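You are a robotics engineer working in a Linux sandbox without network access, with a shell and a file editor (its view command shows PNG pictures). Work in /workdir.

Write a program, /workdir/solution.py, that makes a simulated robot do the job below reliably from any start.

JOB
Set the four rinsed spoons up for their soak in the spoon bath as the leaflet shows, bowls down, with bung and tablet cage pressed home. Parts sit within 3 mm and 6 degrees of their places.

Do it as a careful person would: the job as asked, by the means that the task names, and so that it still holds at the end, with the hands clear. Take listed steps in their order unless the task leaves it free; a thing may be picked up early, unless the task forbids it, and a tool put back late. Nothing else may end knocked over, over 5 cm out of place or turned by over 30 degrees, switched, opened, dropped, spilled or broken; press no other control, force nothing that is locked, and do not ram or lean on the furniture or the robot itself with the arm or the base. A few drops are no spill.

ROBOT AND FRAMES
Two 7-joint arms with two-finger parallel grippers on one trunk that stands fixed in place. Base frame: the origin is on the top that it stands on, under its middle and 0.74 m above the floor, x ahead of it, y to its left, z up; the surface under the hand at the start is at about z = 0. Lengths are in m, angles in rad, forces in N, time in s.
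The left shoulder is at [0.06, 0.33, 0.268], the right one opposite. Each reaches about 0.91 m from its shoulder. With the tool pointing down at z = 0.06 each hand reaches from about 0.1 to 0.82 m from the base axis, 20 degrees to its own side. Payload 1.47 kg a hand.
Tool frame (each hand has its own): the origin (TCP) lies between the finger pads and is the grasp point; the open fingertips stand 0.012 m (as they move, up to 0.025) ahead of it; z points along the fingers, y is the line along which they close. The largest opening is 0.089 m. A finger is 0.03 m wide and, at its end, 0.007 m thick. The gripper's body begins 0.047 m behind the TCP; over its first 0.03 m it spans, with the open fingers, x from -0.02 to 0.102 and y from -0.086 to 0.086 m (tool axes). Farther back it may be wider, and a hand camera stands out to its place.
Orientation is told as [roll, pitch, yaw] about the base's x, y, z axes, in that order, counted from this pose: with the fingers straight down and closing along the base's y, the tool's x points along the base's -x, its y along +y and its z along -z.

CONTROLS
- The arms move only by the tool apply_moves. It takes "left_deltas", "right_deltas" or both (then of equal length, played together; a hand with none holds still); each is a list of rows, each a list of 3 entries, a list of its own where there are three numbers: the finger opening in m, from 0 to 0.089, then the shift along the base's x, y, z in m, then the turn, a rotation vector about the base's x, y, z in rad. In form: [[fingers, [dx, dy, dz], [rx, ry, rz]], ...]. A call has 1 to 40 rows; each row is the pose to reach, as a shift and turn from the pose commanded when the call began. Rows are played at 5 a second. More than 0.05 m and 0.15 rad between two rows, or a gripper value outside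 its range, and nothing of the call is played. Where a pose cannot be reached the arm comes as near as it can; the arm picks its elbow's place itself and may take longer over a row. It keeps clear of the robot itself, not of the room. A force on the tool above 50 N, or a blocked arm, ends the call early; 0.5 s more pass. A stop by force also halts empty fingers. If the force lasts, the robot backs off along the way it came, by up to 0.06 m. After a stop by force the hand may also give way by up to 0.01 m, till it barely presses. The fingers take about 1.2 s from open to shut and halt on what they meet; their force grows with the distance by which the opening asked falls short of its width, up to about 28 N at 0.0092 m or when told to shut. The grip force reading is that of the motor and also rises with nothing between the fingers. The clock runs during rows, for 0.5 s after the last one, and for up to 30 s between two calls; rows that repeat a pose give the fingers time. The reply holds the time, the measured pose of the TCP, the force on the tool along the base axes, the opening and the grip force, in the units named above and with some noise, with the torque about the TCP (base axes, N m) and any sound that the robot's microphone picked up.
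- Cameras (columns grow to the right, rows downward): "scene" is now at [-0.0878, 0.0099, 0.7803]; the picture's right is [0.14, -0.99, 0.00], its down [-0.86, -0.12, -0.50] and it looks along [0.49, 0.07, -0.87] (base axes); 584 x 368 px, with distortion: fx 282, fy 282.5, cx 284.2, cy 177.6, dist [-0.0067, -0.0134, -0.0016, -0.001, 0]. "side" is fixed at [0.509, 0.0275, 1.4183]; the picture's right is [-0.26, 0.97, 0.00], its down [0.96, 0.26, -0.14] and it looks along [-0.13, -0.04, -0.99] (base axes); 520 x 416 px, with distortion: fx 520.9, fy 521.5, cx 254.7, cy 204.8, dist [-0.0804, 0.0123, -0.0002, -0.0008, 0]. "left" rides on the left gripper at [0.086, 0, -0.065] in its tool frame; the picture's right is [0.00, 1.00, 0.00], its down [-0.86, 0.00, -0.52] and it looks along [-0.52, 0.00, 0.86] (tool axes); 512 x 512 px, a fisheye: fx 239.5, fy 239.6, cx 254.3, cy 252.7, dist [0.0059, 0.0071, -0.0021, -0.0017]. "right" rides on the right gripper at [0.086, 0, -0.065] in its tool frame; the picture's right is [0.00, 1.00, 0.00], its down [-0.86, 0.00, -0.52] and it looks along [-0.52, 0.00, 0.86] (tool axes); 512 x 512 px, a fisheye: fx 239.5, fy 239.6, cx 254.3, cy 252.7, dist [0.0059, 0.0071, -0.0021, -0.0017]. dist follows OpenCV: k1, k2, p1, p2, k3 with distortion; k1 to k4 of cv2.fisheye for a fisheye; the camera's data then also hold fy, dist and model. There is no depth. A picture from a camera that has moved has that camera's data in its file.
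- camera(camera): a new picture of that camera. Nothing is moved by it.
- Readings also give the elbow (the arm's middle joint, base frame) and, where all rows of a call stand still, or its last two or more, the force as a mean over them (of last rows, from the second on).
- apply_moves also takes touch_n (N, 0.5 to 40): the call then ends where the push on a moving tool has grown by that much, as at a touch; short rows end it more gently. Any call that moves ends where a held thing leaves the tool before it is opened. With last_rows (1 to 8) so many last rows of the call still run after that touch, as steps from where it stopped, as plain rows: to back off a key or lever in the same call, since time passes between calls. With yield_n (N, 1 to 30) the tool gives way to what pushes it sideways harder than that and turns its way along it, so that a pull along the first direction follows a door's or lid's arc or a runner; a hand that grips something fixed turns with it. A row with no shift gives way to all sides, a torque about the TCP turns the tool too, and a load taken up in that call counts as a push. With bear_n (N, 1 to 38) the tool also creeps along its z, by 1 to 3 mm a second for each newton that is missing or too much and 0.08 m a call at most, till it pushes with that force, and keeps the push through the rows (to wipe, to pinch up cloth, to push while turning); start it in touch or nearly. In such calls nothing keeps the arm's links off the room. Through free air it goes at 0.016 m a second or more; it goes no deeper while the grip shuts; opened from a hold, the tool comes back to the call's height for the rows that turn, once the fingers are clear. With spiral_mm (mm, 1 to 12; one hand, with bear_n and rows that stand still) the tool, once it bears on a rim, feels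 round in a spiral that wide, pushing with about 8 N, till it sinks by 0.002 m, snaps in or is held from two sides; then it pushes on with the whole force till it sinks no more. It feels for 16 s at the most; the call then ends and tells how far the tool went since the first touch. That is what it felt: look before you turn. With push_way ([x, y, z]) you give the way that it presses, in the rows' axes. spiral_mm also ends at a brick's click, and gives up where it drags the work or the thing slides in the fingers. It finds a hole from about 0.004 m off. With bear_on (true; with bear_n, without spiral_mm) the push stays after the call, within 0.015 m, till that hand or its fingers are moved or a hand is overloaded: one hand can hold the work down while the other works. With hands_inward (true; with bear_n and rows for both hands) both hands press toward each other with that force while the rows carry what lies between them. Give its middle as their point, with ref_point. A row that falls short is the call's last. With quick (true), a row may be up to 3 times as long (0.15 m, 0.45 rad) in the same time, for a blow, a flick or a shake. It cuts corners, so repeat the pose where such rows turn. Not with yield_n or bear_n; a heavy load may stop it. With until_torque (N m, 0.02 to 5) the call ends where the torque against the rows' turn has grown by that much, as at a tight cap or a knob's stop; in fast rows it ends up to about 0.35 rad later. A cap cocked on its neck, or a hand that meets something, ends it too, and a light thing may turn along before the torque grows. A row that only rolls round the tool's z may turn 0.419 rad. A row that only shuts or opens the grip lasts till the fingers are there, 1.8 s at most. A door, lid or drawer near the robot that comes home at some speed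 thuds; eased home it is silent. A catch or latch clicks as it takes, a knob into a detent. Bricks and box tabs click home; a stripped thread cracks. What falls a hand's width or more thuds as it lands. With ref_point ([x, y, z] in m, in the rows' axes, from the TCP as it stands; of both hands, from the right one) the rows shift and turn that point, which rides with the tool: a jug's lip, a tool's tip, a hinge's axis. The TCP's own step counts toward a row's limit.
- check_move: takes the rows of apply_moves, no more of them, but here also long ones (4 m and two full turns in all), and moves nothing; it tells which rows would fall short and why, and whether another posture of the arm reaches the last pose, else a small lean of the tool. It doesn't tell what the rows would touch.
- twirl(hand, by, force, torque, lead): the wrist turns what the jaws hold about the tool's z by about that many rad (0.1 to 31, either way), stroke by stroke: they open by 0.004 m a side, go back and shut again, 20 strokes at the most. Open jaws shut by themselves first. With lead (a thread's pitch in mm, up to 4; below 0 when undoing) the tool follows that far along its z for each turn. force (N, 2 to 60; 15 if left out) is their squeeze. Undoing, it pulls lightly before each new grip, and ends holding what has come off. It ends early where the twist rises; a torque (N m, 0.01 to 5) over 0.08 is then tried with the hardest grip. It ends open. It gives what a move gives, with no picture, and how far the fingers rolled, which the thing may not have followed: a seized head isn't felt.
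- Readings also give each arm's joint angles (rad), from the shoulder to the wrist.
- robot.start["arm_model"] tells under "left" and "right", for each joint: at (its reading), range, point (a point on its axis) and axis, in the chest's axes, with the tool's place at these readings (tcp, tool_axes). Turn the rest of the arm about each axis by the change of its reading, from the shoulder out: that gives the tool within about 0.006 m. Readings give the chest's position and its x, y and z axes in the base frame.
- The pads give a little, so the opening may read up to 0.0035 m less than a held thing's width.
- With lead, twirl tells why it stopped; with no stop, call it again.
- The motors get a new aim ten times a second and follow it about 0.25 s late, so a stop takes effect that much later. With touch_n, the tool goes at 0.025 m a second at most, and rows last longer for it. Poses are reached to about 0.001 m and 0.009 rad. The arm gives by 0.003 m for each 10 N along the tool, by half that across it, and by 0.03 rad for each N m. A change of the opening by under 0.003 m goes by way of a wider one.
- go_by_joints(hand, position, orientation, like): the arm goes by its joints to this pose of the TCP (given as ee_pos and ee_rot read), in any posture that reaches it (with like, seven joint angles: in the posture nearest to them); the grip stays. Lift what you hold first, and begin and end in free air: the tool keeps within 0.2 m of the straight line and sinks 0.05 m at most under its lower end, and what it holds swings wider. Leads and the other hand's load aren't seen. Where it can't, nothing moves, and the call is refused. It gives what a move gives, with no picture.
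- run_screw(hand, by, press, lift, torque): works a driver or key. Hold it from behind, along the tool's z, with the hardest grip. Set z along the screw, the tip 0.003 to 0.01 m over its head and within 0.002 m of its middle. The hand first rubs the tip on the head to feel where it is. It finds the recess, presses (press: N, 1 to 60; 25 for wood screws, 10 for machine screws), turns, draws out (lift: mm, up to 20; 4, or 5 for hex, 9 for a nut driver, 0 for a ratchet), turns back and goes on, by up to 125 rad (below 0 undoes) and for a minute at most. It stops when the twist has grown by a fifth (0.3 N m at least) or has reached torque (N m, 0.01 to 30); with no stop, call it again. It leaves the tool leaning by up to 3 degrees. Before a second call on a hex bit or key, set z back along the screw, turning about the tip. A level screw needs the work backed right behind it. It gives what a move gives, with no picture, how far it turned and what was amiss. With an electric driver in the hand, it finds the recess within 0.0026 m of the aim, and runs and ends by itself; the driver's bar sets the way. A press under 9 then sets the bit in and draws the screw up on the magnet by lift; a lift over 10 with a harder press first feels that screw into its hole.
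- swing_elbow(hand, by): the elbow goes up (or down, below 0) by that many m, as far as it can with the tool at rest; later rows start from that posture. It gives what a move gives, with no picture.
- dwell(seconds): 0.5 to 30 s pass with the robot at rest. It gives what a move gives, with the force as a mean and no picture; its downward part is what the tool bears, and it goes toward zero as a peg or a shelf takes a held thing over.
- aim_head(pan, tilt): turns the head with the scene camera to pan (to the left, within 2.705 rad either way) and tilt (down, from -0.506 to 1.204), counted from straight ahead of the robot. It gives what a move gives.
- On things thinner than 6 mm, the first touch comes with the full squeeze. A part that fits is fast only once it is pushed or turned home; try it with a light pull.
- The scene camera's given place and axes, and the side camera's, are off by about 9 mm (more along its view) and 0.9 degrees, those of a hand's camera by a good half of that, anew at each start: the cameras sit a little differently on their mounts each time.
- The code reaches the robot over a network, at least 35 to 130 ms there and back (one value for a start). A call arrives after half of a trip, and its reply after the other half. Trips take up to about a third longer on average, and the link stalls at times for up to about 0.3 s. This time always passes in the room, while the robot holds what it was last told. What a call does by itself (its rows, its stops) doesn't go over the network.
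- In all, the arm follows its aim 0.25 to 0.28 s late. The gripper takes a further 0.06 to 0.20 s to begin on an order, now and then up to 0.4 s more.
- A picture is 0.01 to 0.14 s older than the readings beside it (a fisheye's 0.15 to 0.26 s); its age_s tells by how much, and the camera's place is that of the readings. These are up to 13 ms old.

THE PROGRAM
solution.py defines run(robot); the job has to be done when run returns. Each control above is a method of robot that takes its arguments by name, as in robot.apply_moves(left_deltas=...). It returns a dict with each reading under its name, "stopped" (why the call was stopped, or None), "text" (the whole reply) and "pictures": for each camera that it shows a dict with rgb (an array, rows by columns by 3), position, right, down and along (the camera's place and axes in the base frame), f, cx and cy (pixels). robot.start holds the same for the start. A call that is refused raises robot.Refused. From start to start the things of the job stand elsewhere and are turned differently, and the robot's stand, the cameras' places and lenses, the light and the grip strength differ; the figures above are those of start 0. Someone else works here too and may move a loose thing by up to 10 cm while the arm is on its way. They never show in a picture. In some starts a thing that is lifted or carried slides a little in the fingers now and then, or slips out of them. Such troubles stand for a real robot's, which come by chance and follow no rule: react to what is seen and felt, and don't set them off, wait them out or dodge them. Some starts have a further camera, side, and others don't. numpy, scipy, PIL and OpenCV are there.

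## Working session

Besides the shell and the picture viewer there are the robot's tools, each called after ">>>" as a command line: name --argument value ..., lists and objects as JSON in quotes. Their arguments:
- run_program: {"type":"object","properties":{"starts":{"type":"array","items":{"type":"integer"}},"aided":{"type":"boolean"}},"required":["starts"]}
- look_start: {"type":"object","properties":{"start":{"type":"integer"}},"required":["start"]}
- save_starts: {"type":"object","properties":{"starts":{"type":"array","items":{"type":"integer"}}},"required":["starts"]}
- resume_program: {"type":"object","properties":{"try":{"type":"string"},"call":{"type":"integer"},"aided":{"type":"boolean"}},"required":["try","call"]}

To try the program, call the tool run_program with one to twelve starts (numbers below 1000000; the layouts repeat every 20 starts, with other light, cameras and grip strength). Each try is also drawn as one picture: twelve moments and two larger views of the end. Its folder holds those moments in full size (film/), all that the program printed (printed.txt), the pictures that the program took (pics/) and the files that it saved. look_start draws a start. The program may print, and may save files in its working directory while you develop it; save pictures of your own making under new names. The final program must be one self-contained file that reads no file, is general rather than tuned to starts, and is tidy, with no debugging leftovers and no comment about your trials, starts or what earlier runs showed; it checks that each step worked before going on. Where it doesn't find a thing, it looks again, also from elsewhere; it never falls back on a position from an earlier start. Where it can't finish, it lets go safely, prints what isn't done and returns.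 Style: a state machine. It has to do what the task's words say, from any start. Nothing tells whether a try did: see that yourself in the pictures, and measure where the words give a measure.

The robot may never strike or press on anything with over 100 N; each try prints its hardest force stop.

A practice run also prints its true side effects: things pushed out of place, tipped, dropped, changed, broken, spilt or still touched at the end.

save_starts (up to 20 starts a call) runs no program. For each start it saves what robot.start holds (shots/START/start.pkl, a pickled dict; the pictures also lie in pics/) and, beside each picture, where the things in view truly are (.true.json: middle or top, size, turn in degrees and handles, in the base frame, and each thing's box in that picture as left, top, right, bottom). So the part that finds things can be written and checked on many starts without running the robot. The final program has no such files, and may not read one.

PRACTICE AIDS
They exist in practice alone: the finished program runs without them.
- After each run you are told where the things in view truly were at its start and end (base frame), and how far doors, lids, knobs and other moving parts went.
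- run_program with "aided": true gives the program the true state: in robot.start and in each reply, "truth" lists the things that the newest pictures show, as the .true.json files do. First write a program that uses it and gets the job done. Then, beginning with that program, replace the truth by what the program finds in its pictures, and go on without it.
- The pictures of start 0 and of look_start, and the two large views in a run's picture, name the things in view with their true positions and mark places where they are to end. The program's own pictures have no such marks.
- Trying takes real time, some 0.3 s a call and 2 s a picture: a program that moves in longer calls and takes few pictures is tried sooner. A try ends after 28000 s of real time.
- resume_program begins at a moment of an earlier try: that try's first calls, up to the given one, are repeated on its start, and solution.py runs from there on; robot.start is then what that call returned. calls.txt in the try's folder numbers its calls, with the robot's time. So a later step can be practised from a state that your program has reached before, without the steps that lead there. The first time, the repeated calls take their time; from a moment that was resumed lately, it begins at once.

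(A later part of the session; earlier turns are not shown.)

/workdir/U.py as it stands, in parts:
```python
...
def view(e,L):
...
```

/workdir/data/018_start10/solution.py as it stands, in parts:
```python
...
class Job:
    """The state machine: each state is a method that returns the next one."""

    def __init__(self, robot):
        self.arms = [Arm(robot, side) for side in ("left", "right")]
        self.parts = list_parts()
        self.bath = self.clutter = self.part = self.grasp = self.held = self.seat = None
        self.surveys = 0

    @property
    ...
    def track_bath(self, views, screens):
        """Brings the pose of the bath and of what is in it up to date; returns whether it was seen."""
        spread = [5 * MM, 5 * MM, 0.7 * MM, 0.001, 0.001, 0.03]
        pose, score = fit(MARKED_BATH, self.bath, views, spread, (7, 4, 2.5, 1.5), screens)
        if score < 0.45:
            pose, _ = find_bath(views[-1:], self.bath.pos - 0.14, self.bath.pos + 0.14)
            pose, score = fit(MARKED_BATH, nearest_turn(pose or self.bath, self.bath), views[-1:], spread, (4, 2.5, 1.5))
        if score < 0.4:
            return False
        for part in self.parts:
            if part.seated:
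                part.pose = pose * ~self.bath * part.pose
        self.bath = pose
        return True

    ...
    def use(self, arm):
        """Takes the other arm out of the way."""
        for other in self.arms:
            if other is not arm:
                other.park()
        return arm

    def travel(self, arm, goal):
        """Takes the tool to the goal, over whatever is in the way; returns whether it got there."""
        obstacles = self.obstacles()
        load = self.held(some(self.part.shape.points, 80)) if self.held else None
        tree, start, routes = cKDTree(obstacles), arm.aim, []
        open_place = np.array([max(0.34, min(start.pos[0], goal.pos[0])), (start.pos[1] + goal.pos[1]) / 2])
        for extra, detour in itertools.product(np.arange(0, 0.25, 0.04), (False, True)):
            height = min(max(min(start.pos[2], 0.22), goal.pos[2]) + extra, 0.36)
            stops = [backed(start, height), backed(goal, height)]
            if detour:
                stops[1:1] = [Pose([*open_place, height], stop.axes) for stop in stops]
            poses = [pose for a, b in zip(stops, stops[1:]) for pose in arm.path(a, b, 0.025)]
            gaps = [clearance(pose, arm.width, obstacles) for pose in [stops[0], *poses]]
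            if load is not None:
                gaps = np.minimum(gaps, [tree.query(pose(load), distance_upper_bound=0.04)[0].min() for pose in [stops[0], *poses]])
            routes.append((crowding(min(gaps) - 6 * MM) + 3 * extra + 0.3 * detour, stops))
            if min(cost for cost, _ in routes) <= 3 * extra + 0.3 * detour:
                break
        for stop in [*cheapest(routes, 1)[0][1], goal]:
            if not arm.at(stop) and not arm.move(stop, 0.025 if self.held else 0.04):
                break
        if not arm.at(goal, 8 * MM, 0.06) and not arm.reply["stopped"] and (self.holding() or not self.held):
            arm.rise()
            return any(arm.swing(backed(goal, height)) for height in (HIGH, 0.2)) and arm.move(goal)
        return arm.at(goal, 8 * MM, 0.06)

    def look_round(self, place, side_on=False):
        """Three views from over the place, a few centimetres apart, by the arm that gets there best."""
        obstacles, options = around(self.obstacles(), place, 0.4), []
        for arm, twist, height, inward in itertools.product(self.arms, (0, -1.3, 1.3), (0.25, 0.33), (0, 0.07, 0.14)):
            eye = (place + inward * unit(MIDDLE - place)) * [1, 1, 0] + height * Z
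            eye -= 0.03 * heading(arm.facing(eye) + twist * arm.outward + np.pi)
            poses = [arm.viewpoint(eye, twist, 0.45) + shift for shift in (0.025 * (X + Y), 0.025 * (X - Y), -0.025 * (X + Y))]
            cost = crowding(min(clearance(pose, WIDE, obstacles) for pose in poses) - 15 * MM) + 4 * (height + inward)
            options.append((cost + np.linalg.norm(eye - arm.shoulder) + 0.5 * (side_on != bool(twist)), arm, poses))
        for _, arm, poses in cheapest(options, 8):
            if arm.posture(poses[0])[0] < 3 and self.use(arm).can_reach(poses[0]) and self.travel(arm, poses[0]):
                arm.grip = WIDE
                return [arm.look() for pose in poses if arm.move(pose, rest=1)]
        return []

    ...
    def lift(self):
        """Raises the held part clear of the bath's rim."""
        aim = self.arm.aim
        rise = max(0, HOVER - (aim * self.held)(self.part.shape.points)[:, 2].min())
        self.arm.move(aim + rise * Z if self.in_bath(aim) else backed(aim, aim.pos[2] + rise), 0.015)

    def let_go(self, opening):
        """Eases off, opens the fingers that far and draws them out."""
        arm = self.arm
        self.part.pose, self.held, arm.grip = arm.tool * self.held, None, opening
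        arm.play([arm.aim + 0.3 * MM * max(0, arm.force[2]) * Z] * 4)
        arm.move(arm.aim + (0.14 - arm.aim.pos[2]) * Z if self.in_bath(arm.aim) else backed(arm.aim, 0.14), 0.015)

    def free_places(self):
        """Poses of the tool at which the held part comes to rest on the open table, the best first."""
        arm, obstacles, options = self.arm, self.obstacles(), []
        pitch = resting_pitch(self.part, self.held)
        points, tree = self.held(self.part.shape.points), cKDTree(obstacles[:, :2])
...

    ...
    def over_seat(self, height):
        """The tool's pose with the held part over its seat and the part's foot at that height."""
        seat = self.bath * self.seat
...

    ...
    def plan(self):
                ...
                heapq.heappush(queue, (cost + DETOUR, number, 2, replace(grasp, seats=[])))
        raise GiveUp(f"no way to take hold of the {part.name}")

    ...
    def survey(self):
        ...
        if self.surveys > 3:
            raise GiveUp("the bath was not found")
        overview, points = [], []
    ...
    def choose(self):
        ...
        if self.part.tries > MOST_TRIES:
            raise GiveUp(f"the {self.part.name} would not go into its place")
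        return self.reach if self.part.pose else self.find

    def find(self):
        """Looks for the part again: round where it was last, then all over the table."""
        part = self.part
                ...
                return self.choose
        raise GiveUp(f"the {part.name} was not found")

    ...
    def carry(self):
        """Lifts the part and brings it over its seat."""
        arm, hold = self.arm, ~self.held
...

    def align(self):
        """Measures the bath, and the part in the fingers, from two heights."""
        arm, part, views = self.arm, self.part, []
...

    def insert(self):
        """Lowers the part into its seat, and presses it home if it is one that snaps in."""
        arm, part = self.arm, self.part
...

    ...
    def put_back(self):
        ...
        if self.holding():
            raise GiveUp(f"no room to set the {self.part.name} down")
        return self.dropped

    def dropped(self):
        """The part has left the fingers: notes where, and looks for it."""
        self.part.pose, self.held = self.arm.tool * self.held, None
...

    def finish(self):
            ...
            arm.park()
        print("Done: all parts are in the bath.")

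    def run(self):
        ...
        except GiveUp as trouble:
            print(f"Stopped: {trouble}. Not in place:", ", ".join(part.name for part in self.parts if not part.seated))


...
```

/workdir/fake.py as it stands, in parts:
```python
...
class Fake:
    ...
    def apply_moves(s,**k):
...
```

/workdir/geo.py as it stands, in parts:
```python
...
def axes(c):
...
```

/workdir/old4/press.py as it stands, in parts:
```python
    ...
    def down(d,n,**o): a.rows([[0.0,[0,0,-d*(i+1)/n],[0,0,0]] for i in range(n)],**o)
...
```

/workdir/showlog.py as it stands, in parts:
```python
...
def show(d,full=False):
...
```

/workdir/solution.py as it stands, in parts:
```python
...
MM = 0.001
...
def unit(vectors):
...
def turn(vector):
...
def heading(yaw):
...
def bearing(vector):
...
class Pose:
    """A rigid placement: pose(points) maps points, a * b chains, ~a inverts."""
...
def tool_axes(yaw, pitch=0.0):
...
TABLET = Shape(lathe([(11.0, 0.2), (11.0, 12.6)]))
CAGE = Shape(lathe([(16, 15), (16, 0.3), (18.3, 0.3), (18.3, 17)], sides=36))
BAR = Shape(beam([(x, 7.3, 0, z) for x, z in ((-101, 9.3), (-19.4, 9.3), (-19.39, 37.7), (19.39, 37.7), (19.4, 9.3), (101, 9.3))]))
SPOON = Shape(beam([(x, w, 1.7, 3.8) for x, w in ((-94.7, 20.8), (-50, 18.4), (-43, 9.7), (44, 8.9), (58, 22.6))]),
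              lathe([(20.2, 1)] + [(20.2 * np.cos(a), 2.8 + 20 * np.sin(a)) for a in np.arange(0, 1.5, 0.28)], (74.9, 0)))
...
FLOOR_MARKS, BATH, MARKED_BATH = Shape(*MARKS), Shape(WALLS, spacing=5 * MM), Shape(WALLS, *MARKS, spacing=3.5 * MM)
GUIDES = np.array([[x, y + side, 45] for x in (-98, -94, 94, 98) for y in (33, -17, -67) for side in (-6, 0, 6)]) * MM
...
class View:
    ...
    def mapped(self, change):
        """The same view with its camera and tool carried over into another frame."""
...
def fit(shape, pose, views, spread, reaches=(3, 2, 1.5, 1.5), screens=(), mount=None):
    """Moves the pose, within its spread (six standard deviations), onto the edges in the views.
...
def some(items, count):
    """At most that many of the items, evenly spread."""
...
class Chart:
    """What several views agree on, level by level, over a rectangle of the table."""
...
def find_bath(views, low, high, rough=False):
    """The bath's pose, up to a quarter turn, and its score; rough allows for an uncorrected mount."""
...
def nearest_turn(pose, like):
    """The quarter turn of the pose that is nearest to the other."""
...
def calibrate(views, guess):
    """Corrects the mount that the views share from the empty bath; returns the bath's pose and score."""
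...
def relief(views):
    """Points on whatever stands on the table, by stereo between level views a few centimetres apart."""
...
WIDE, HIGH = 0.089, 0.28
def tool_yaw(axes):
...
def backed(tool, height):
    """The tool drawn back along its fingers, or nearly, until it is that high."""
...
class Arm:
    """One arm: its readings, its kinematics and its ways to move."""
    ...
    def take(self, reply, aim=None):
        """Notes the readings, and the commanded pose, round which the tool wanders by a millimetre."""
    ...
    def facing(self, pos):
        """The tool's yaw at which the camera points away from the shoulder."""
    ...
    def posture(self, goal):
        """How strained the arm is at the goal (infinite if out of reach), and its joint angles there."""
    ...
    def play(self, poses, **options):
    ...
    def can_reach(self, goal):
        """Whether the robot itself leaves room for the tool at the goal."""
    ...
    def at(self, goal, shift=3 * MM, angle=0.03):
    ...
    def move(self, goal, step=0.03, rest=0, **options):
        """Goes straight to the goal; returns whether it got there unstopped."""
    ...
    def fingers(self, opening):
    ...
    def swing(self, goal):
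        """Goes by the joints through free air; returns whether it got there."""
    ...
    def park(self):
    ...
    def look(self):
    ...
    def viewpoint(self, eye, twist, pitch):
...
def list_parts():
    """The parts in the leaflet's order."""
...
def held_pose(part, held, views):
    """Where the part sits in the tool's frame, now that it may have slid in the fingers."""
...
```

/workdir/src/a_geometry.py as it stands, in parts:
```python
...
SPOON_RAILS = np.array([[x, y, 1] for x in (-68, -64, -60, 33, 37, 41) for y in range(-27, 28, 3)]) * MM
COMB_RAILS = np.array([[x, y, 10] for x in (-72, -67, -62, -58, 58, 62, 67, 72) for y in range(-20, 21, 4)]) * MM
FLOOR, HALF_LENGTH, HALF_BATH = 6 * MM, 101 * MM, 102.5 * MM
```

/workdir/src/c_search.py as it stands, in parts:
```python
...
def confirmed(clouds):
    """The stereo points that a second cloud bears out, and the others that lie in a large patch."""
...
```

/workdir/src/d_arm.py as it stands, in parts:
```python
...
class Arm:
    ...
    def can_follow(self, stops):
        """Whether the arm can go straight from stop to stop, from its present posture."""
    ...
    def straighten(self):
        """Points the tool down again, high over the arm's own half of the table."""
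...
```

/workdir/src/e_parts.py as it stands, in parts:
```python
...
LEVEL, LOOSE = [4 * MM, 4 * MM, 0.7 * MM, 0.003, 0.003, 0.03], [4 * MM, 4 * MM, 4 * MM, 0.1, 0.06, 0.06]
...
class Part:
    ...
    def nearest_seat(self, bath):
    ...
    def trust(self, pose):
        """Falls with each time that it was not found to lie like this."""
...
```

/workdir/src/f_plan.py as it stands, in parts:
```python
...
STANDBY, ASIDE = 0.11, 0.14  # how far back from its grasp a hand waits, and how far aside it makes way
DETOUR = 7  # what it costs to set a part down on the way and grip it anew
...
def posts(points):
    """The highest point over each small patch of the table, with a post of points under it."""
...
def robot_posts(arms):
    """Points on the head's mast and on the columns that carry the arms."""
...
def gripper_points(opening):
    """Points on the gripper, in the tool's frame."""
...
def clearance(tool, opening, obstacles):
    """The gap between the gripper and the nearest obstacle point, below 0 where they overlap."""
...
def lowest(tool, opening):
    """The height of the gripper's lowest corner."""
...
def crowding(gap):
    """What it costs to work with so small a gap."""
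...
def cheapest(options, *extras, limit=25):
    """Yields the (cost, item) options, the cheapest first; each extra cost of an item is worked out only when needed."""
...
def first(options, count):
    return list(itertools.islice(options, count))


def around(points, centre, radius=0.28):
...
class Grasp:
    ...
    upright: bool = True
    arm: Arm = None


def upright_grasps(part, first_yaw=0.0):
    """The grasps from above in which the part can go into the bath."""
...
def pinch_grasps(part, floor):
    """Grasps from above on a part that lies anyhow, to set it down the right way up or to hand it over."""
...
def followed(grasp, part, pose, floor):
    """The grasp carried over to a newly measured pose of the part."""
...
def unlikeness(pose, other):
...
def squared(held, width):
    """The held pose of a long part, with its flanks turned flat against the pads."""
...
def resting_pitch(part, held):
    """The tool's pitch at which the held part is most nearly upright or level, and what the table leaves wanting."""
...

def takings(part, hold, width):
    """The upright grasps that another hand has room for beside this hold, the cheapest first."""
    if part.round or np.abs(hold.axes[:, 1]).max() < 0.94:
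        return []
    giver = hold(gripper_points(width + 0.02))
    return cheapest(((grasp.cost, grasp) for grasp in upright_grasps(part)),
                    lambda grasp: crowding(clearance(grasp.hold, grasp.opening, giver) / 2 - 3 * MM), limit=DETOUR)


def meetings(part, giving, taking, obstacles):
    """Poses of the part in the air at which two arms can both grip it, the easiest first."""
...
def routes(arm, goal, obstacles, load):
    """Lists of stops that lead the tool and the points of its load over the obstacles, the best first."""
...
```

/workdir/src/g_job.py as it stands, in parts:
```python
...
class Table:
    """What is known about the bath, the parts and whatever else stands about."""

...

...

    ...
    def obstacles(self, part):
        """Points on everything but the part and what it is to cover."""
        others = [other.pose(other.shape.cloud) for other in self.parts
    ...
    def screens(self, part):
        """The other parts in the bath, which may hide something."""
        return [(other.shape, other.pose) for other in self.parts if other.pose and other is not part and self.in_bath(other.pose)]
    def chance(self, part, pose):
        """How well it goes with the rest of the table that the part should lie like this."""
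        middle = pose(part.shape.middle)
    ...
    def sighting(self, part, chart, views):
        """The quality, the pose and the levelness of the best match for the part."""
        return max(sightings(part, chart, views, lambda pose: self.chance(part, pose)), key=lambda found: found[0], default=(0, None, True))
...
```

```bash
cd /workdir; cat > src/g_table.py <<'E'


# ---------------------------------------------------------------- the table

TABLE = np.array([0.02, -0.56]), np.array([0.74, 0.56])
MIDDLE = np.array([0.36, 0.0, 0.0])
RELEASE_GAP, LOW = 9 * MM, 0.068


class Table:
    """What is known about the bath, the parts and whatever else stands about."""

    def __init__(self, arms):
        self.parts, self.bath = list_parts(), None
        self.clutter, self.fixtures = np.zeros((0, 3)), robot_posts(arms)

    def waiting(self):
        return [part for part in self.parts if not part.seated]

    def others(self, part):
        return [other for other in self.parts if other.pose and other is not part]

    def in_bath(self, pose):
        return np.abs((~self.bath)(pose.pos)[:2]).max() < 0.11

    def floor(self, pose):
        return FLOOR * self.in_bath(pose)

    def obstacles(self, part):
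        """Points on everything but the part and what it is to cover."""
        others = [other.pose(other.shape.cloud) for other in self.others(part) if not (other.seated and other.seat == part.seat)]
        return np.concatenate([self.clutter, self.fixtures, self.bath(BATH.points), self.bath(GUIDES), *others])

    def screens(self, part):
        """The other parts in the bath, which may hide something."""
        return [(other.shape, other.pose) for other in self.others(part) if self.in_bath(other.pose)]

    def explained(self, points):
        """Which points lie over the bath, a part or the rack round it."""
        ours = np.abs((~self.bath)(points)[:, :2]).max(1) < 0.13
        for part in self.others(None):
            ours |= cKDTree(part.pose(part.shape.skin)[:, :2]).query(points[:, :2])[0] < (12 if part.round else 27) * MM
        return ours

    def note_clutter(self, clouds):
        sure, unsure = confirmed(clouds)
        self.clutter = posts(np.r_[sure[~self.explained(sure) | (sure[:, 2] > LOW)], unsure[~self.explained(unsure)]])

    def note(self, part, pose, level):
        """Notes where a part lies; the first time, it leaves the clutter and tells where its rack is."""
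        part.pose, part.level = pose, level
        if not part.known:
            part.known = True
            self.clutter = self.clutter[~self.explained(self.clutter) | (self.clutter[:, 2] > LOW)]
            if pose.pos[2] > MM and not part.round:
                self.fixtures = np.r_[self.fixtures, posts(pose(SPOON_RAILS if part.shape is SPOON else COMB_RAILS))]

    def chance(self, part, pose):
        """How well it goes with the rest of the table that the part should lie like this."""
        middle = pose(part.shape.middle)
        if any(np.linalg.norm(other.pose(other.shape.middle) - middle) < 9 * MM for other in self.others(part)):
            return 0.0
        if not part.known:
            return float(not self.in_bath(pose))
        points = (~self.bath * pose)(part.shape.points)
        outset = np.abs(points[points[:, 2] < 0.042, :2]).max(1) - HALF_BATH
        through_wall = (outset < -4 * MM).any() and (outset > 8 * MM).any()
        ring = (around(self.clutter, middle, 0.028) - middle)[:, :2]
        other_thing = part.round and len(ring) > 8 and np.linalg.norm(ring, axis=1).min() > 0.01 and np.linalg.norm(unit(ring).mean(0)) < 0.75
        return 0.0 if through_wall else 0.4 if other_thing else 1.0

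    def sighting(self, part, chart, views):
        """The quality, the pose and the levelness of the best match for the part."""
        return max(sightings(part, chart, views, lambda pose: self.chance(part, pose)), key=lambda found: found[0], default=(0, None, True))

    def track_bath(self, views, screens):
        """Brings the pose of the bath and of what is in it up to date; returns whether it was seen."""
        spread = [5 * MM, 5 * MM, 0.7 * MM, 0.001, 0.001, 0.03]
        pose, score = fit(MARKED_BATH, self.bath, views, spread, (7, 4, 2.5, 1.5), screens)
        if score < 0.45:
            pose, _ = find_bath(views[-1:], self.bath.pos - 0.14, self.bath.pos + 0.14)
            pose, score = fit(MARKED_BATH, nearest_turn(pose or self.bath, self.bath), views[-1:], spread, (4, 2.5, 1.5))
        if score < 0.4:
            return False
        for part in self.parts:
            if part.seated:
                part.pose = pose * ~self.bath * part.pose
        self.bath = pose
        return True

    def check(self, part, views):
        """Notes by sight whether the part sits where it should."""
        seat = part.nearest_seat(self.bath)
        part.pose, score = refine(part, seat, views, LEVEL, self.screens(part))
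        offset = seat.offset(part.pose)
        part.level = True
        part.seated = part.snaps or (score > 0.2 and np.linalg.norm(offset[:3]) < 2.5 * MM and (part.round or abs(offset[5]) < 0.08))

    def seats(self, part, grasp):
        """The part's seats that suit the grasp, with what each costs, the cheapest first."""
        arm, hold, obstacles = grasp.arm, grasp.hold, around(self.obstacles(part), self.bath.pos)
        options = [(0.05 * abs(arm.twist(seat * hold) - arm.twist(arm.tool)), seat)
                   for seat in part.seats(self.bath) if lowest(seat * hold, grasp.width) > FLOOR]
        return cheapest(options, lambda seat: crowding(clearance(seat * hold, grasp.width + RELEASE_GAP, obstacles) + 2 * MM),
                        lambda seat: arm.posture(seat * hold)[0], limit=2 * DETOUR)

    def seating_cost(self, part, grasp):
        return next(self.seats(part, grasp), [2 * DETOUR])[0] / 2

    def grasps(self, part, arms):
        """The grasps on the part with what each costs, counting what has to follow, the cheapest first."""
        pose, floor, obstacles = part.pose, self.floor(part.pose), around(self.obstacles(part), part.pose.pos)
        grasps = [] if part.round and part.level else list(pinch_grasps(part, floor))
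        if part.level or not part.round:
            column = min(arms, key=lambda arm: np.linalg.norm(arm.shoulder - pose.pos)).shoulder
            grasps += [grasp for grasp in upright_grasps(part, bearing((~pose)(column))) if (pose * grasp.hold).axes[2, 2] < -0.55
                       and lowest(pose * grasp.hold, grasp.opening) > floor - 1.5 * MM]

        def effort(grasp):
            tool = pose * grasp.hold
            repeats = sum(0.3 + 2 * np.exp(-4 * unlikeness(tool, old) ** 2) for arm, old in part.failed if arm is grasp.arm)
            return repeats + 3 * max(0, -grasp.arm.outward * tool.pos[1]) + 20 * tool.axes[2, 1] ** 2

        def sequel(grasp):
            if grasp.upright:
                return self.seating_cost(part, grasp)
            if part.round:
                return 4 * resting_pitch(part, ~grasp.hold)[1]
            return next(takings(part, grasp), [DETOUR])[0]

        return cheapest([(grasp.cost, replace(grasp, arm=arm)) for grasp in grasps for arm in arms], effort,
                        lambda grasp: crowding(clearance(pose * grasp.hold, grasp.opening, obstacles)),
                        lambda grasp: max(grasp.arm.posture((pose * grasp.hold).back(back))[0] for back in (0, STANDBY)), sequel, limit=35)

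    def free_places(self, part, grasp, held):
        """Poses of the tool at which the held part comes to rest on the open table, the best first."""
        arm, obstacles, options = grasp.arm, self.obstacles(part), []
        points, tree = held(part.shape.points), cKDTree(obstacles[:, :2])
        grid = np.array(list(itertools.product(np.arange(0.21, 0.63, 0.03), np.arange(-0.42, 0.43, 0.03), [0])))
        grid = grid[np.abs((~self.bath)(grid)[:, :2]).max(1) > 0.13]
        for yaw in np.arange(12) * np.pi / 6:
            tool = Pose(axes=tool_axes(yaw, resting_pitch(part, held)[0]))
            tool += -min(tool(points)[:, 2].min(), lowest(tool, grasp.width) - MM) * Z
            room = tree.query((grid[:, None] + tool(some(points, 30)))[..., :2], distance_upper_bound=0.08)[0].min(1)
            options += [(2 * crowding(gap / 4) + 2 * np.linalg.norm(place - MIDDLE) + 0.2 * abs(arm.twist(tool + place)), tool + place)
                        for place, gap in zip(grid, room) if gap > 0.012]
        return cheapest(options, lambda tool: crowding(clearance(tool, grasp.opening, around(obstacles, tool.pos))),
                        lambda tool: arm.posture(tool)[0])
E
rm src/g_job.py; cat > src/h_job.py <<'E'


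# ---------------------------------------------------------------- the job

# Eye, twist and pitch of the left hand's camera; the right hand mirrors them.
STATIONS = [([0.38, 0.40, 0.37], -1.6, 0.45), ([0.28, 0.24, 0.35], 0.0, 0.4), ([0.44, 0.22, 0.36], 1.6, 0.45), ([0.30, 0.02, 0.34], -0.9, 0.3)]
# Twist, distance, height and pitch of the views round the bath.
BATH_VIEWS = [(-2.14, 0.07, 0.20, 0.0), (-0.74, 0.0, 0.24, 0.45), (0.76, 0.07, 0.19, 0.0), (2.06, 0.02, 0.22, 0.3)]
SEARCH_PLACES = [np.array([x, y, 0]) for x in (0.25, 0.5) for y in (-0.38, -0.13, 0.13, 0.38)]
HOVER, MOST_TRIES = 0.085, 30
# Offsets in mm across the fingers, tried in turn when a round part catches on the way down.
SEARCH = (0, 0, 1.2, -1.2, 2.4, -2.4)


class GiveUp(Exception):
    pass


class Job:
    """The state machine: each state is a method that returns the next one."""

    def __init__(self, robot):
        self.arms = [Arm(robot, side) for side in ("left", "right")]
        self.table = Table(self.arms)
        self.part = self.grasp = self.taking = self.held = self.seat = None
        self.views, self.surveys, self.unsure = [], 0, False

    @property
    def arm(self):
        return self.grasp.arm

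    def run(self):
        state = self.survey
        while state:
            try:
                state = state()
            except (GiveUp, self.arms[0].robot.Refused) as trouble:
                print(f"Stopped: {trouble}.")
                state = self.stop if state not in (self.stop, self.finish) else None

    # ---- moving about

    def other(self, arm):
        return self.arms[arm is self.arms[0]]

    def use(self, arm):
        """Takes the other arm out of the way."""
        self.other(arm).park()
        return arm

    def holding(self):
        return self.held is not None and abs(self.arm.width - self.grasp.width) < min(4 * MM, self.grasp.width / 2)

    def travel(self, arm, goal):
        """Takes the tool to the goal, over whatever is in the way; returns whether it got there."""
        load = self.held(some(self.part.shape.points, 80)) if self.held else np.zeros((1, 3))
        for stops in first(routes(arm, goal, self.table.obstacles(self.part), load), 6):
            if arm.can_follow(stops):
                return all(arm.at(stop) or arm.move(stop, 0.025 if self.held else 0.04) for stop in stops)
        arm.rise()
        return any(arm.swing(backed(goal, height)) and arm.can_follow([goal]) for height in (HIGH, 0.2)) and arm.move(goal)

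    def look_round(self, place, side_on=False):
        """Three views from over the place, a few centimetres apart, by the arm that gets there best."""
        obstacles, options = around(self.table.obstacles(self.part), place, 0.4), []
        for arm, twist, height, inward in itertools.product(self.arms, (0, -1.3, 1.3), (0.24, 0.33), (0, 0.07, 0.14)):
            eye = (place + inward * unit(MIDDLE - place)) * [1, 1, 0] + height * Z
            eye -= 0.03 * heading(arm.facing(eye) + twist * arm.outward + np.pi)
            poses = [arm.viewpoint(eye, twist, 0.45) + 0.045 * heading(angle) for angle in (np.pi, -1.05, 1.05)]
            cost = crowding(min(clearance(pose, WIDE, obstacles) for pose in poses) - 15 * MM) + 4 * (height + inward)
            options.append((cost + np.linalg.norm(eye - arm.shoulder) + 0.5 * (side_on != bool(twist)), (arm, poses)))
        for _, (arm, poses) in first(cheapest(options, lambda option: option[0].posture(option[1][0])[0] / 4), 8):
            arm.grip = WIDE
            if self.use(arm).can_reach(poses[0]) and self.travel(arm, poses[0]):
                return [arm.look() for pose in poses if arm.move(pose, rest=1)]
        return []

    def plan(self):
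        """The cheapest grasp on the part for which the robot itself leaves room."""
        part = self.part

        def hindrance(grasp):
            arm, tool = self.use(grasp.arm), part.pose * grasp.hold
            if not (arm.can_reach(tool) and arm.can_reach(tool.back(STANDBY))):
                return np.inf
            seats = first(self.table.seats(part, grasp), 4) if grasp.upright else []
            return DETOUR * (bool(seats) and not any(arm.can_reach(seat * grasp.hold) for _, seat in seats))

        best = (np.inf, None)
        for cost, grasp in first_lazily(self.table.grasps(part, self.arms), 150):
            if cost >= best[0]:
                break
            best = min(best, (cost + hindrance(grasp), grasp), key=lambda option: option[0])
        if best[1] is None:
            raise GiveUp(f"no way to take hold of the {part.name}")
        return best[1]

    def take_hold(self, grasp):
        """Brings the fingers round the part and shuts them; returns its pose in the tool's frame if they have it."""
        arm, tool = grasp.arm, self.part.pose * grasp.hold
        arm.move(tool.back(0.045))
        arm.move(tool, 0.004, touch_n=4)
        if not arm.at(tool, 6 * MM, 0.06) or (~tool)(arm.tool.pos)[2] < -3.5 * MM:
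            return None
        if arm.reply["stopped"]:
            arm.move(arm.aim.back(1.2 * MM))
        arm.fingers(0.0)
        arm.play([arm.aim])
        fits = abs(arm.width - grasp.width) < min(4 * MM, grasp.width / 2)
        if not fits and (grasp.upright or arm.width < 1.2 * MM):
            arm.fingers(grasp.opening)
            return None
        grasp.width, grasp.sure = arm.width, fits
        held = ~grasp.hold + (~arm.tool)(tool.pos) * [1, 0, 1]
        return held if self.part.round else squared(held, grasp.width)

    def lift(self):
        """Raises the held part clear of the bath's rim."""
        aim = self.arm.aim
        rise = max(0, HOVER - (aim * self.held)(self.part.shape.points)[:, 2].min())
        self.arm.move(aim + rise * Z if self.table.in_bath(aim) else backed(aim, aim.pos[2] + rise), 0.015)

    def set_down(self):
        """Stands the held part on the open table, as upright as the hold allows; returns whether it did."""
        arm = self.arm
        self.lift()
        for _, tool in first(self.table.free_places(self.part, self.grasp, self.held), 8):
            if self.holding() and arm.can_reach(tool) and self.travel(arm, tool + HOVER * Z):
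                if arm.move(tool + 0.02 * Z, 0.008, touch_n=4):
                    arm.move(tool + -2 * MM * Z, 0.0015, touch_n=3)
                self.let_go(self.grasp.width + 2 * RELEASE_GAP)
                return True
        return False

    def let_go(self, opening):
        """Eases off, opens the fingers that far and draws them out."""
        arm = self.arm
        self.part.pose, self.held, arm.grip = arm.tool * self.held, None, opening
        arm.play([arm.aim + 0.3 * MM * max(0, arm.force[2]) * Z] * 4)
        arm.move(arm.aim + (0.14 - arm.aim.pos[2]) * Z if self.table.in_bath(arm.aim) else backed(arm.aim, 0.14), 0.015)

    def over_seat(self, height):
        """The tool's pose with the held part over its seat and the part's foot at that height."""
        seat = self.table.bath * self.seat
        return seat * ~self.held + (height - seat.pos[2]) * Z

    # ---- the states

    def survey(self):
        """Both hands look over the table: camera mounts, bath, parts and clutter."""
        self.surveys += 1
        if self.surveys > 3:
            raise GiveUp("the bath was not found")
        table, overview, clouds = self.table, [], []
        for arm in self.arms:
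            self.use(arm)
            arm.mount, arm.bias, triples = np.zeros(6), np.zeros(3), []
            for eye, twist, pitch in STATIONS:
                station = arm.viewpoint(np.array(eye) * [1, arm.outward, 1], twist + 0.3 * (self.surveys - 1), pitch)
                if arm.swing(station):
                    triples.append([arm.look()])
                    for shift in (0.04 * X, -0.04 * arm.outward * Y):
                        arm.move(station + shift)
                        triples[-1].append(arm.look())
            views = [triple[0] for triple in triples]
            guess, _ = max((find_bath([view], (0.1, -0.25), (0.55, 0.25), rough=True) for view in views),
                           key=lambda found: found[1], default=(None, 0))
            if guess is None:
                return self.survey
            for twist, distance, height, pitch in BATH_VIEWS:
                eye = guess.pos * [1, 1, 0] - distance * heading(arm.facing(guess.pos) + twist * arm.outward) + height * Z
                if arm.swing(arm.viewpoint(eye, twist, pitch)):
                    views.append(arm.look())
            arm.park()
            bath, score = calibrate(views, guess)
            if score < 0.5:
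                return self.survey
            arm.bias = bath.pos[2] * Z
            arm.take(arm.reply)
            table.bath = bath + -arm.bias
            triples = [[view.mapped(Pose(-arm.bias)) for view in triple] for triple in triples]
            overview += [triple[0] for triple in triples]
            clouds += [relief([ahead, start, aside]) for start, ahead, aside in triples]
        chart = Chart(overview, *TABLE)
        for part in sorted(table.parts, key=lambda part: -part.typical):
            quality, pose, level = table.sighting(part, chart, overview)
            if quality > 0.55:
                table.note(part, pose, level)
        table.note_clutter(clouds)
        return self.choose

    def choose(self):
        """Takes up whatever lies loose in the bath, or else the first part that is not yet in its place."""
        if self.unsure:
            return self.inspect
        waiting = self.table.waiting()
        if not waiting:
            return self.finish
        self.part = [waiting[0], *(part for part in waiting if part.pose and self.table.in_bath(part.pose))][-1]
        self.part.tries += 1
        if self.part.tries > MOST_TRIES:
            raise GiveUp(f"the {self.part.name} would not go into its place")
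        return self.reach if self.part.pose else self.find

    def find(self):
        """Looks for the part again: round where it was last, then all over the table."""
        part, views, best = self.part, [], (0, None, True)
        last = (part.pose or self.table.bath).pos
        for number, place in enumerate([last, last, *sorted(SEARCH_PLACES, key=lambda place: np.linalg.norm(place - last))]):
            views = self.look_round(place, side_on=number == 1) + views * (number == 1)
            found = self.table.sighting(part, Chart(views, place - 0.2, place + 0.2), views) if views else best
            if found[0] > best[0]:
                best, self.views = found, views
            if best[0] > (0.55 if number else 0.85):
                break
        if best[0] < 0.35:
            raise GiveUp(f"the {part.name} was not found")
        self.table.note(part, *best[1:])
        return self.choose

    def reach(self):
        """Brings the open fingers over the part and measures it from two distances."""
        part, table = self.part, self.table
        self.grasp, planned = self.plan(), part.pose
        arm, views = self.use(self.arm), [] if part.level else list(self.views)
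        arm.grip = self.grasp.opening
        part.failed.append((arm, planned * self.grasp.hold))
        if not self.travel(arm, (planned * self.grasp.hold).back(STANDBY)):
            return self.choose
        for back in (STANDBY, 0.05):
            if back < STANDBY and not arm.move((part.pose * self.grasp.hold).back(back), 0.005, touch_n=5):
                return self.withdraw
            views.append(arm.look())
            pose, score = refine(part, part.pose, views, LEVEL if part.level else LOOSE, table.screens(part))
            if score < 0.22 * part.trust(part.pose):
                return self.withdraw
            self.grasp, part.pose = followed(self.grasp, part, pose, table.floor(pose)), pose
        return self.grip

    def grip(self):
        """Takes the part between the fingers."""
        part = self.part
        self.held = self.take_hold(self.grasp)
        if not self.held:
            return self.withdraw
        part.failed, part.doubts = part.failed[:-1], []
        if part is not self.table.waiting()[0]:
            return self.put_back
        return self.carry if self.grasp.upright else self.offer if self.grasp.sure and not part.round else self.put_back

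    def withdraw(self):
        """Draws the empty fingers back from a part that does not lie as it seemed."""
        self.part.doubts.append(self.part.pose)
        self.unsure |= self.table.in_bath(self.part.pose)
        self.arm.move(backed(self.arm.aim, 0.14), 0.015)
        return self.find

    def offer(self):
        """Holds a fallen part out so that the other hand can take it the right way up."""
        part, table, giver, taker = self.part, self.table, self.arm, self.other(self.arm)
        giving, obstacles = replace(self.grasp, hold=~self.held), table.obstacles(part)
        options = [(cost, replace(grasp, arm=taker)) for cost, grasp in first(takings(part, giving), 12)]
        self.lift()
        if options and self.holding():
            giver.rise()
        for _, self.taking in first(cheapest(options, lambda grasp: table.seating_cost(part, grasp)), 3):
            taker.grip = self.taking.opening
            for _, pose in first(meetings(part, giving, self.taking, obstacles), 4):
                standby = (pose * self.taking.hold).back(STANDBY)
                if self.holding() and giver.swing(pose * giving.hold) and self.holding():
                    if taker.swing(standby + ASIDE * taker.outward * Y) and taker.can_follow([standby, standby.back(-STANDBY)]) and taker.move(standby):
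                        return self.take_over
                    taker.park(ASIDE)
        return self.put_back if self.holding() else self.dropped

    def take_over(self):
        """The other hand measures the offered part and takes it; the empty hand makes way."""
        part, giving, taker = self.part, self.grasp, self.taking.arm
        closing = np.abs(self.held.axes[1])
        views = [self.arm.look()]
        part.pose = self.arm.tool * self.held
        for back in (STANDBY, 0.05):
            taker.move((part.pose * self.taking.hold).back(back), 0.005, touch_n=5)
            views.append(taker.look())
            pose, score = refine(part, part.pose, views, np.r_[(4 - 3 * closing) * MM, 0.015 + 0.06 * closing], reaches=(12, 7, 4, 2.5, 1.5))
            part.pose = pose if score > 0.2 else part.pose
        held, empty = self.take_hold(self.taking) if self.holding() else None, self.taking
        if held:
            self.grasp, self.held, empty = self.taking, held, giving
        empty.arm.fingers(empty.opening)
        empty.arm.move(empty.arm.aim.back(0.08), 0.01)
        empty.arm.park(ASIDE)
        if self.holding():
            self.arm.straighten()
        return self.dropped if not self.holding() else self.carry if held else self.put_back

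    def carry(self):
        """Lifts the part and brings it over its seat."""
        arm, hold = self.arm, ~self.held
        self.part.tries += 1
        self.lift()
        for _, seat in first(self.table.seats(self.part, replace(self.grasp, hold=hold)), 4):
            self.seat = ~self.table.bath * seat
            if self.holding() and arm.can_reach(seat * hold) and self.travel(arm, self.over_seat(HOVER)):
                return self.align if self.part.tries < MOST_TRIES else self.put_back
        return self.put_back if self.holding() else self.dropped

    def align(self):
        """Measures the bath, and the part in the fingers, from two heights."""
        arm, part, views = self.arm, self.part, []
        for height in (HOVER, part.hover + 8 * MM):
            if not arm.at(self.over_seat(height)):
                arm.move(self.over_seat(height), 0.015, rest=1)
            views.append(arm.look())
            if not self.holding():
                return self.dropped
            if not self.table.track_bath(views[-1:], self.table.screens(part) + [(part.shape, arm.tool * self.held)]):
                return self.put_back
            if not arm.at(self.over_seat(height), 0.02, 0.3):
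                return self.carry
        self.held = held_pose(part, self.held, views)
        return self.feel if part.spans_bath else self.insert

    def feel(self):
        """Dips one end of a comb or the bar under the rim, feels for the wall with it, and levels the part from there."""
        arm, seat = self.arm, self.table.bath * self.seat
        end = (1 if (~self.held).pos[0] > 0 else -1) * (-1) ** self.part.misses

        def dipped(gap, height=0.044, tilt=0.1):
            corner = Pose([end * (HALF_BATH - gap), 0, height - seat.pos[2]], turn(end * tilt * Y))
            return seat * corner * Pose(-end * HALF_LENGTH * X) * ~self.held

        if not (arm.move(dipped(8 * MM, 0.062), rest=1) and arm.move(dipped(8 * MM), 0.003, touch_n=3)):
            return self.missed
        arm.move(dipped(-4 * MM), 0.001, touch_n=2)
        self.held = self.held * Pose((dipped(0.8 * MM).pos - arm.tool.pos) @ seat.axes * X)
        arm.move(dipped(1.5 * MM))
        return self.insert if arm.move(dipped(MM, 0.04, 0), 0.0012, touch_n=5) else self.missed

    def insert(self):
        """Lowers the part into its seat, and presses it home if it is one that snaps in."""
        arm, part = self.arm, self.part
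        aside = heading(tool_yaw(arm.aim.axes)) * SEARCH[part.misses % len(SEARCH)] * MM * part.round
        goal, heard = self.table.bath * self.seat * ~self.held + aside, ""
        if not part.spans_bath:
            arm.move(self.over_seat(part.hover) + aside, rest=1)
        for _ in range(5):
            before = arm.tool.pos[2]
            arm.move(goal + 3 * MM * Z, 0.003, touch_n=4)
            heard += str(arm.reply.get("heard"))
            rubs = before - arm.tool.pos[2] > 1.5 * MM and part.hover - 9 * MM > (arm.tool * self.held).pos[2]
            if not (arm.reply["stopped"] and rubs and self.holding()):
                break
        if arm.at(goal, 9 * MM) and "snap" not in heard:
            arm.move(goal + -7 * MM * Z, 0.0012, touch_n=14 if part.snaps else 3)
            heard += str(arm.reply.get("heard"))
        home = "snap" in heard if part.snaps else arm.tool.pos[2] - goal.pos[2] < (2.5 if part.round else 8) * MM
        return self.release if home and self.holding() else self.missed

    def missed(self):
        """The part caught on something: tries again, and after a few tries grips it anew."""
        self.part.misses += 1
        return self.dropped if not self.holding() else self.carry if self.part.misses % len(SEARCH) else self.put_back

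    def release(self):
        """Lets go of the seated part and checks it by sight."""
        part, table, arm = self.part, self.table, self.arm
        self.let_go(self.grasp.width + RELEASE_GAP)
        arm.grip = 0.06
        arm.move(arm.aim + 0.02 * Z)
        views = [arm.look()]
        table.track_bath(views, table.screens(None))
        table.check(part, views)
        self.unsure = part.seated and len(table.waiting()) < 2
        return self.choose

    def inspect(self):
        """Looks whether the parts that lie loose in their seats are still there."""
        table, self.unsure = self.table, False
        tablet, cage, bar = (next(part for part in table.parts if part.shape is shape) for shape in (TABLET, CAGE, BAR))
        loose = [part for part in table.parts if part.seated and (part.shape in (SPOON, BAR) or part is tablet and not cage.seated)]
        views = self.look_round(table.bath.pos) if loose else []
        if views and table.track_bath(views, table.screens(None)):
            for part in loose:
                table.check(part, views)
            bar.seated &= not table.waiting()
        return self.choose

    def put_back(self):
        """Sets the held part down, to grip it anew."""
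        if not self.set_down():
            if self.holding():
                raise GiveUp(f"no room to set the {self.part.name} down")
            return self.dropped
        if self.part.misses and self.grasp.upright:
            self.part.doubts.append(self.part.pose)
        return self.find

    def dropped(self):
        """The part has left the fingers: notes where, and looks for it."""
        self.part.pose, self.held, self.unsure = self.arm.tool * self.held, None, True
        return self.find

    def stop(self):
        """Lets go safely of whatever is still held."""
        if self.holding() and not self.set_down() and self.holding():
            self.arm.move(self.arm.aim + -self.arm.aim.pos[2] * Z, 0.004, touch_n=3)
            self.let_go(self.grasp.opening)
        return self.finish

    def finish(self):
        """Takes both hands clear and tells how things stand."""
        waiting = ", ".join(part.name for part in self.table.waiting())
        print(f"Not in place: {waiting}." if waiting else "Done: all parts are in the bath.")
        for arm in self.arms:
            arm.park()


def run(robot):
    Job(robot).run()
E
python3 - <<'E'
def sub(f,a,b):
    s=open(f).read();assert s.count(a)==1,(f,a,s.count(a));open(f,'w').write(s.replace(a,b))
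f='/workdir/src/f_plan.py'
sub(f,'''    arm: Arm = None
''','''    arm: Arm = None
    sure: bool = True  # whether the fingers shut on the width expected
''')
sub(f,'''def takings(part, hold, width):
    """The upright grasps that another hand has room for beside this hold, the cheapest first."""
    if part.round or np.abs(hold.axes[:, 1]).max() < 0.94:
        return []
    giver = hold(gripper_points(width + 0.02))
    return cheapest(((grasp.cost, grasp) for grasp in upright_grasps(part)),
                    lambda grasp: crowding(clearance(grasp.hold, grasp.opening, giver) / 2 - 3 * MM), limit=DETOUR)''',
'''def takings(part, giving):
    """The upright grasps on a long part that another hand has room for beside this one, the cheapest first."""
    giver = giving.hold(gripper_points(giving.opening))
    options = [(grasp.cost, grasp) for grasp in upright_grasps(part) if np.abs(giving.hold.axes[:, 1]).max() > 0.94]
    return cheapest(options, lambda grasp: crowding(clearance(grasp.hold, grasp.opening, giver) / 2 - MM), limit=DETOUR)''')
sub(f,'''    return list(itertools.islice(options, count))''','''    return itertools.islice(options, count)''')
f='/workdir/src/h_job.py'
sub(f,'first_lazily(','first(')
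sub(f,'seats = first(self.table.seats(part, grasp), 4) if grasp.upright else []','seats = list(first(self.table.seats(part, grasp), 4 * grasp.upright))')
E
cat > src/dbg.py <<'E'


import json, time as _time, traceback, pickle, random as _random
LOG = []
TAG = ['']
JOB = []
DROP = {}
def _j(v):
    if isinstance(v, Pose): return dict(pos=v.pos.tolist(), axes=v.axes.tolist())
    if isinstance(v, np.ndarray): return v.tolist()
    if isinstance(v, (np.floating, np.integer, np.bool_)): return v.item()
    if isinstance(v, (list, tuple)): return [_j(u) for u in v]
    if isinstance(v, dict): return {k: _j(u) for k, u in v.items()}
    if isinstance(v, (str, int, float, bool)) or v is None: return v
    return getattr(v, 'name', getattr(v, 'side', None))
def note(tag, **k): LOG.append(dict(tag=tag, **_j(k)))
class Spy:
    def __init__(self, robot): self.r, self.start, self.Refused, self.n, self.pic = robot, robot.start, robot.Refused, 0, 0
    def __getattr__(self, name):
        def call(**k):
            self.n += 1; job = JOB[0]; drop = False
            if name == 'apply_moves' and job.held is not None and TAG[0] == 'carry' and job.part.name in DROP and job.arm.side + '_deltas' in k:
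                key = job.arm.side + '_deltas'; rows = k[key]; n = DROP[job.part.name]
                if n < len(rows):
                    rows = (rows + rows[-1:])[:n + 2]; drop = True; del DROP[job.part.name]
                    k[key] = [[job.arm.width + 0.01 if i >= n else r[0], r[1], r[2]] for i, r in enumerate(rows)]
                else: DROP[job.part.name] -= len(rows)
            try: r = getattr(self.r, name)(**k)
            except self.Refused as e:
                note('refused', call=name, n=self.n, why=str(e)[:200]); raise
            if drop:
                self.n += 1; r = self.r.apply_moves(**{key: [[0, [0, 0, 0], [0, 0, 0]]]}); r['stopped'] = 'INJECTED drop'
            if name == 'camera':
                self.pic += 1; a = [a for a in job.arms if a.side == k['camera']][0]
                note(TAG[0], pic=self.pic, n=self.n, side=a.side, pos=a.tool.pos + a.bias, axes=a.tool.axes, w=a.width, truth=r.get('truth', []), mount=a.mount, bias=a.bias)
            elif name == 'check_move': note('check', n=self.n, text=r['text'])
            elif name != 'dwell':
                s = k.get('hand') or ('left' if 'left_deltas' in k else 'right')
                note('call', call=name, n=self.n, side=s, t=r['time'], pos=r[s + '_ee_pos'], rot=r[s + '_ee_rot'], w=r[s + '_grip_width'], F=r[s + '_ft_force'], T=r[s + '_torque'], aim=[a for a in job.arms if a.side == s][0].aim, last=(k.get(s + '_deltas') or [None])[-1], q=r[s + '_joint angles'], stop=r['stopped'], heard=r.get('heard'), goal=k.get('position'), gori=k.get('orientation'),
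                     opt={a: b for a, b in k.items() if a in ('touch_n', 'bear_n', 'spiral_mm')}, text=[l for l in r['text'].split('\n') if not l.startswith(('left_', 'right_', 'chest', 'head', 'time', 'truth', 'stopped', 'heard')) and 'joints allow' not in l])
            return r
        return call
def _state(name):
    f = getattr(Job, name)
    def g(self):
        TAG[0] = name; t = _time.process_time(); T = self.table
        note('state', state=name, name=self.part and self.part.name, n=self.arms[0].robot.n, pose=self.part and self.part.pose, level=self.part and self.part.level, bath=T.bath, held=self.held, seat=self.seat,
             **(dict(poses={p.name: p.pose for p in T.parts}, seated=[p.name for p in T.parts if p.seated]) if name in ('find', 'inspect', 'reach') else {}))
        try: r = f(self)
        except GiveUp as e:
            note('giveup', why=str(e))
            if not SKIP or self.held or name == 'survey': raise
            print('skip', e); self.table.parts.remove(self.part); r = self.choose
        note('cpu', state=name, s=_time.process_time() - t)
        if name == 'survey' and len(T.clutter):
            note('parts', poses={p.name: p.pose for p in T.parts}, mounts={a.side: a.mount for a in self.arms}, bias={a.side: a.bias for a in self.arms}, bath=T.bath); np.savez('clutter.npz', clutter=T.clutter.astype(np.float32), fixtures=T.fixtures.astype(np.float32))
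        if name == 'choose' and r == self.reach and self.part.name == UNTIL: return self.finish
        if name == 'release': json.dump(LOG, open('log.json', 'w'))
        return r
    g.__name__ = name; setattr(Job, name, g)
for _n in 'survey choose find reach grip withdraw offer take_over carry align feel insert missed release inspect put_back dropped stop finish'.split(): _state(_n)
def _spy(owner, name, show):
    f = getattr(owner, name) if owner else globals()[name]
    def g(*a, **k):
        r = f(*a, **k); note(name, **show(a, r)); return r
    setattr(owner, name, g) if owner else globals().__setitem__(name, g)
_spy(Job, 'plan', lambda a, r: dict(side=r.arm.side, tool=a[0].part.pose * r.hold, hold=r.hold, opening=r.opening, upright=r.upright, width=r.width, gap=clearance(a[0].part.pose * r.hold, r.opening, a[0].table.obstacles(a[0].part))))
_spy(Table, 'track_bath', lambda a, r: dict(ok=r, bath=a[0].bath))
_spy(None, 'held_pose', lambda a, r: dict(held=a[1], best=r))
_sightings = sightings
def sightings(part, *a):
    r = sorted(_sightings(part, *a), key=lambda s: -s[0]); note('sightings', name=part.name, found=[s[:2] for s in r[:4]]); return r
_refine = refine
def refine(*a, **k):
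    r = _refine(*a, **k)
    if TAG[0] not in ('survey', 'find'): note('refine', name=a[0].name, was=a[1], pose=r[0], score=r[1])
    return r
def run(robot):
    job = Job(Spy(robot)); JOB.append(job)
    rnd = _random.Random(str(robot.start['left_joint angles']) + str(robot.start['pictures']['left']['cx']) + str(SEED))
    for p in rnd.sample([p for p in job.table.parts if any(w in p.name for w in INJECT)], COUNT): DROP[p.name] = rnd.randint(2, 16)
    try: job.run()
    except Exception: print(traceback.format_exc()[-900:])
    finally: json.dump(LOG, open('log.json', 'w'))
INJECT, COUNT, SEED, SKIP, UNTIL = [], 0, 0, False, None
E
cat > build.sh <<'E'
#!/bin/bash
cd /workdir
if [ "$1" = final ]; then cat src/[a-z]_*.py > solution.py; else cat src/[a-z]_*.py src/dbg.py > solution.py; echo "$1" >> solution.py; fi
python3 -c "import solution" && wc -l solution.py
E
./build.sh
```

```text
1664 solution.py
```

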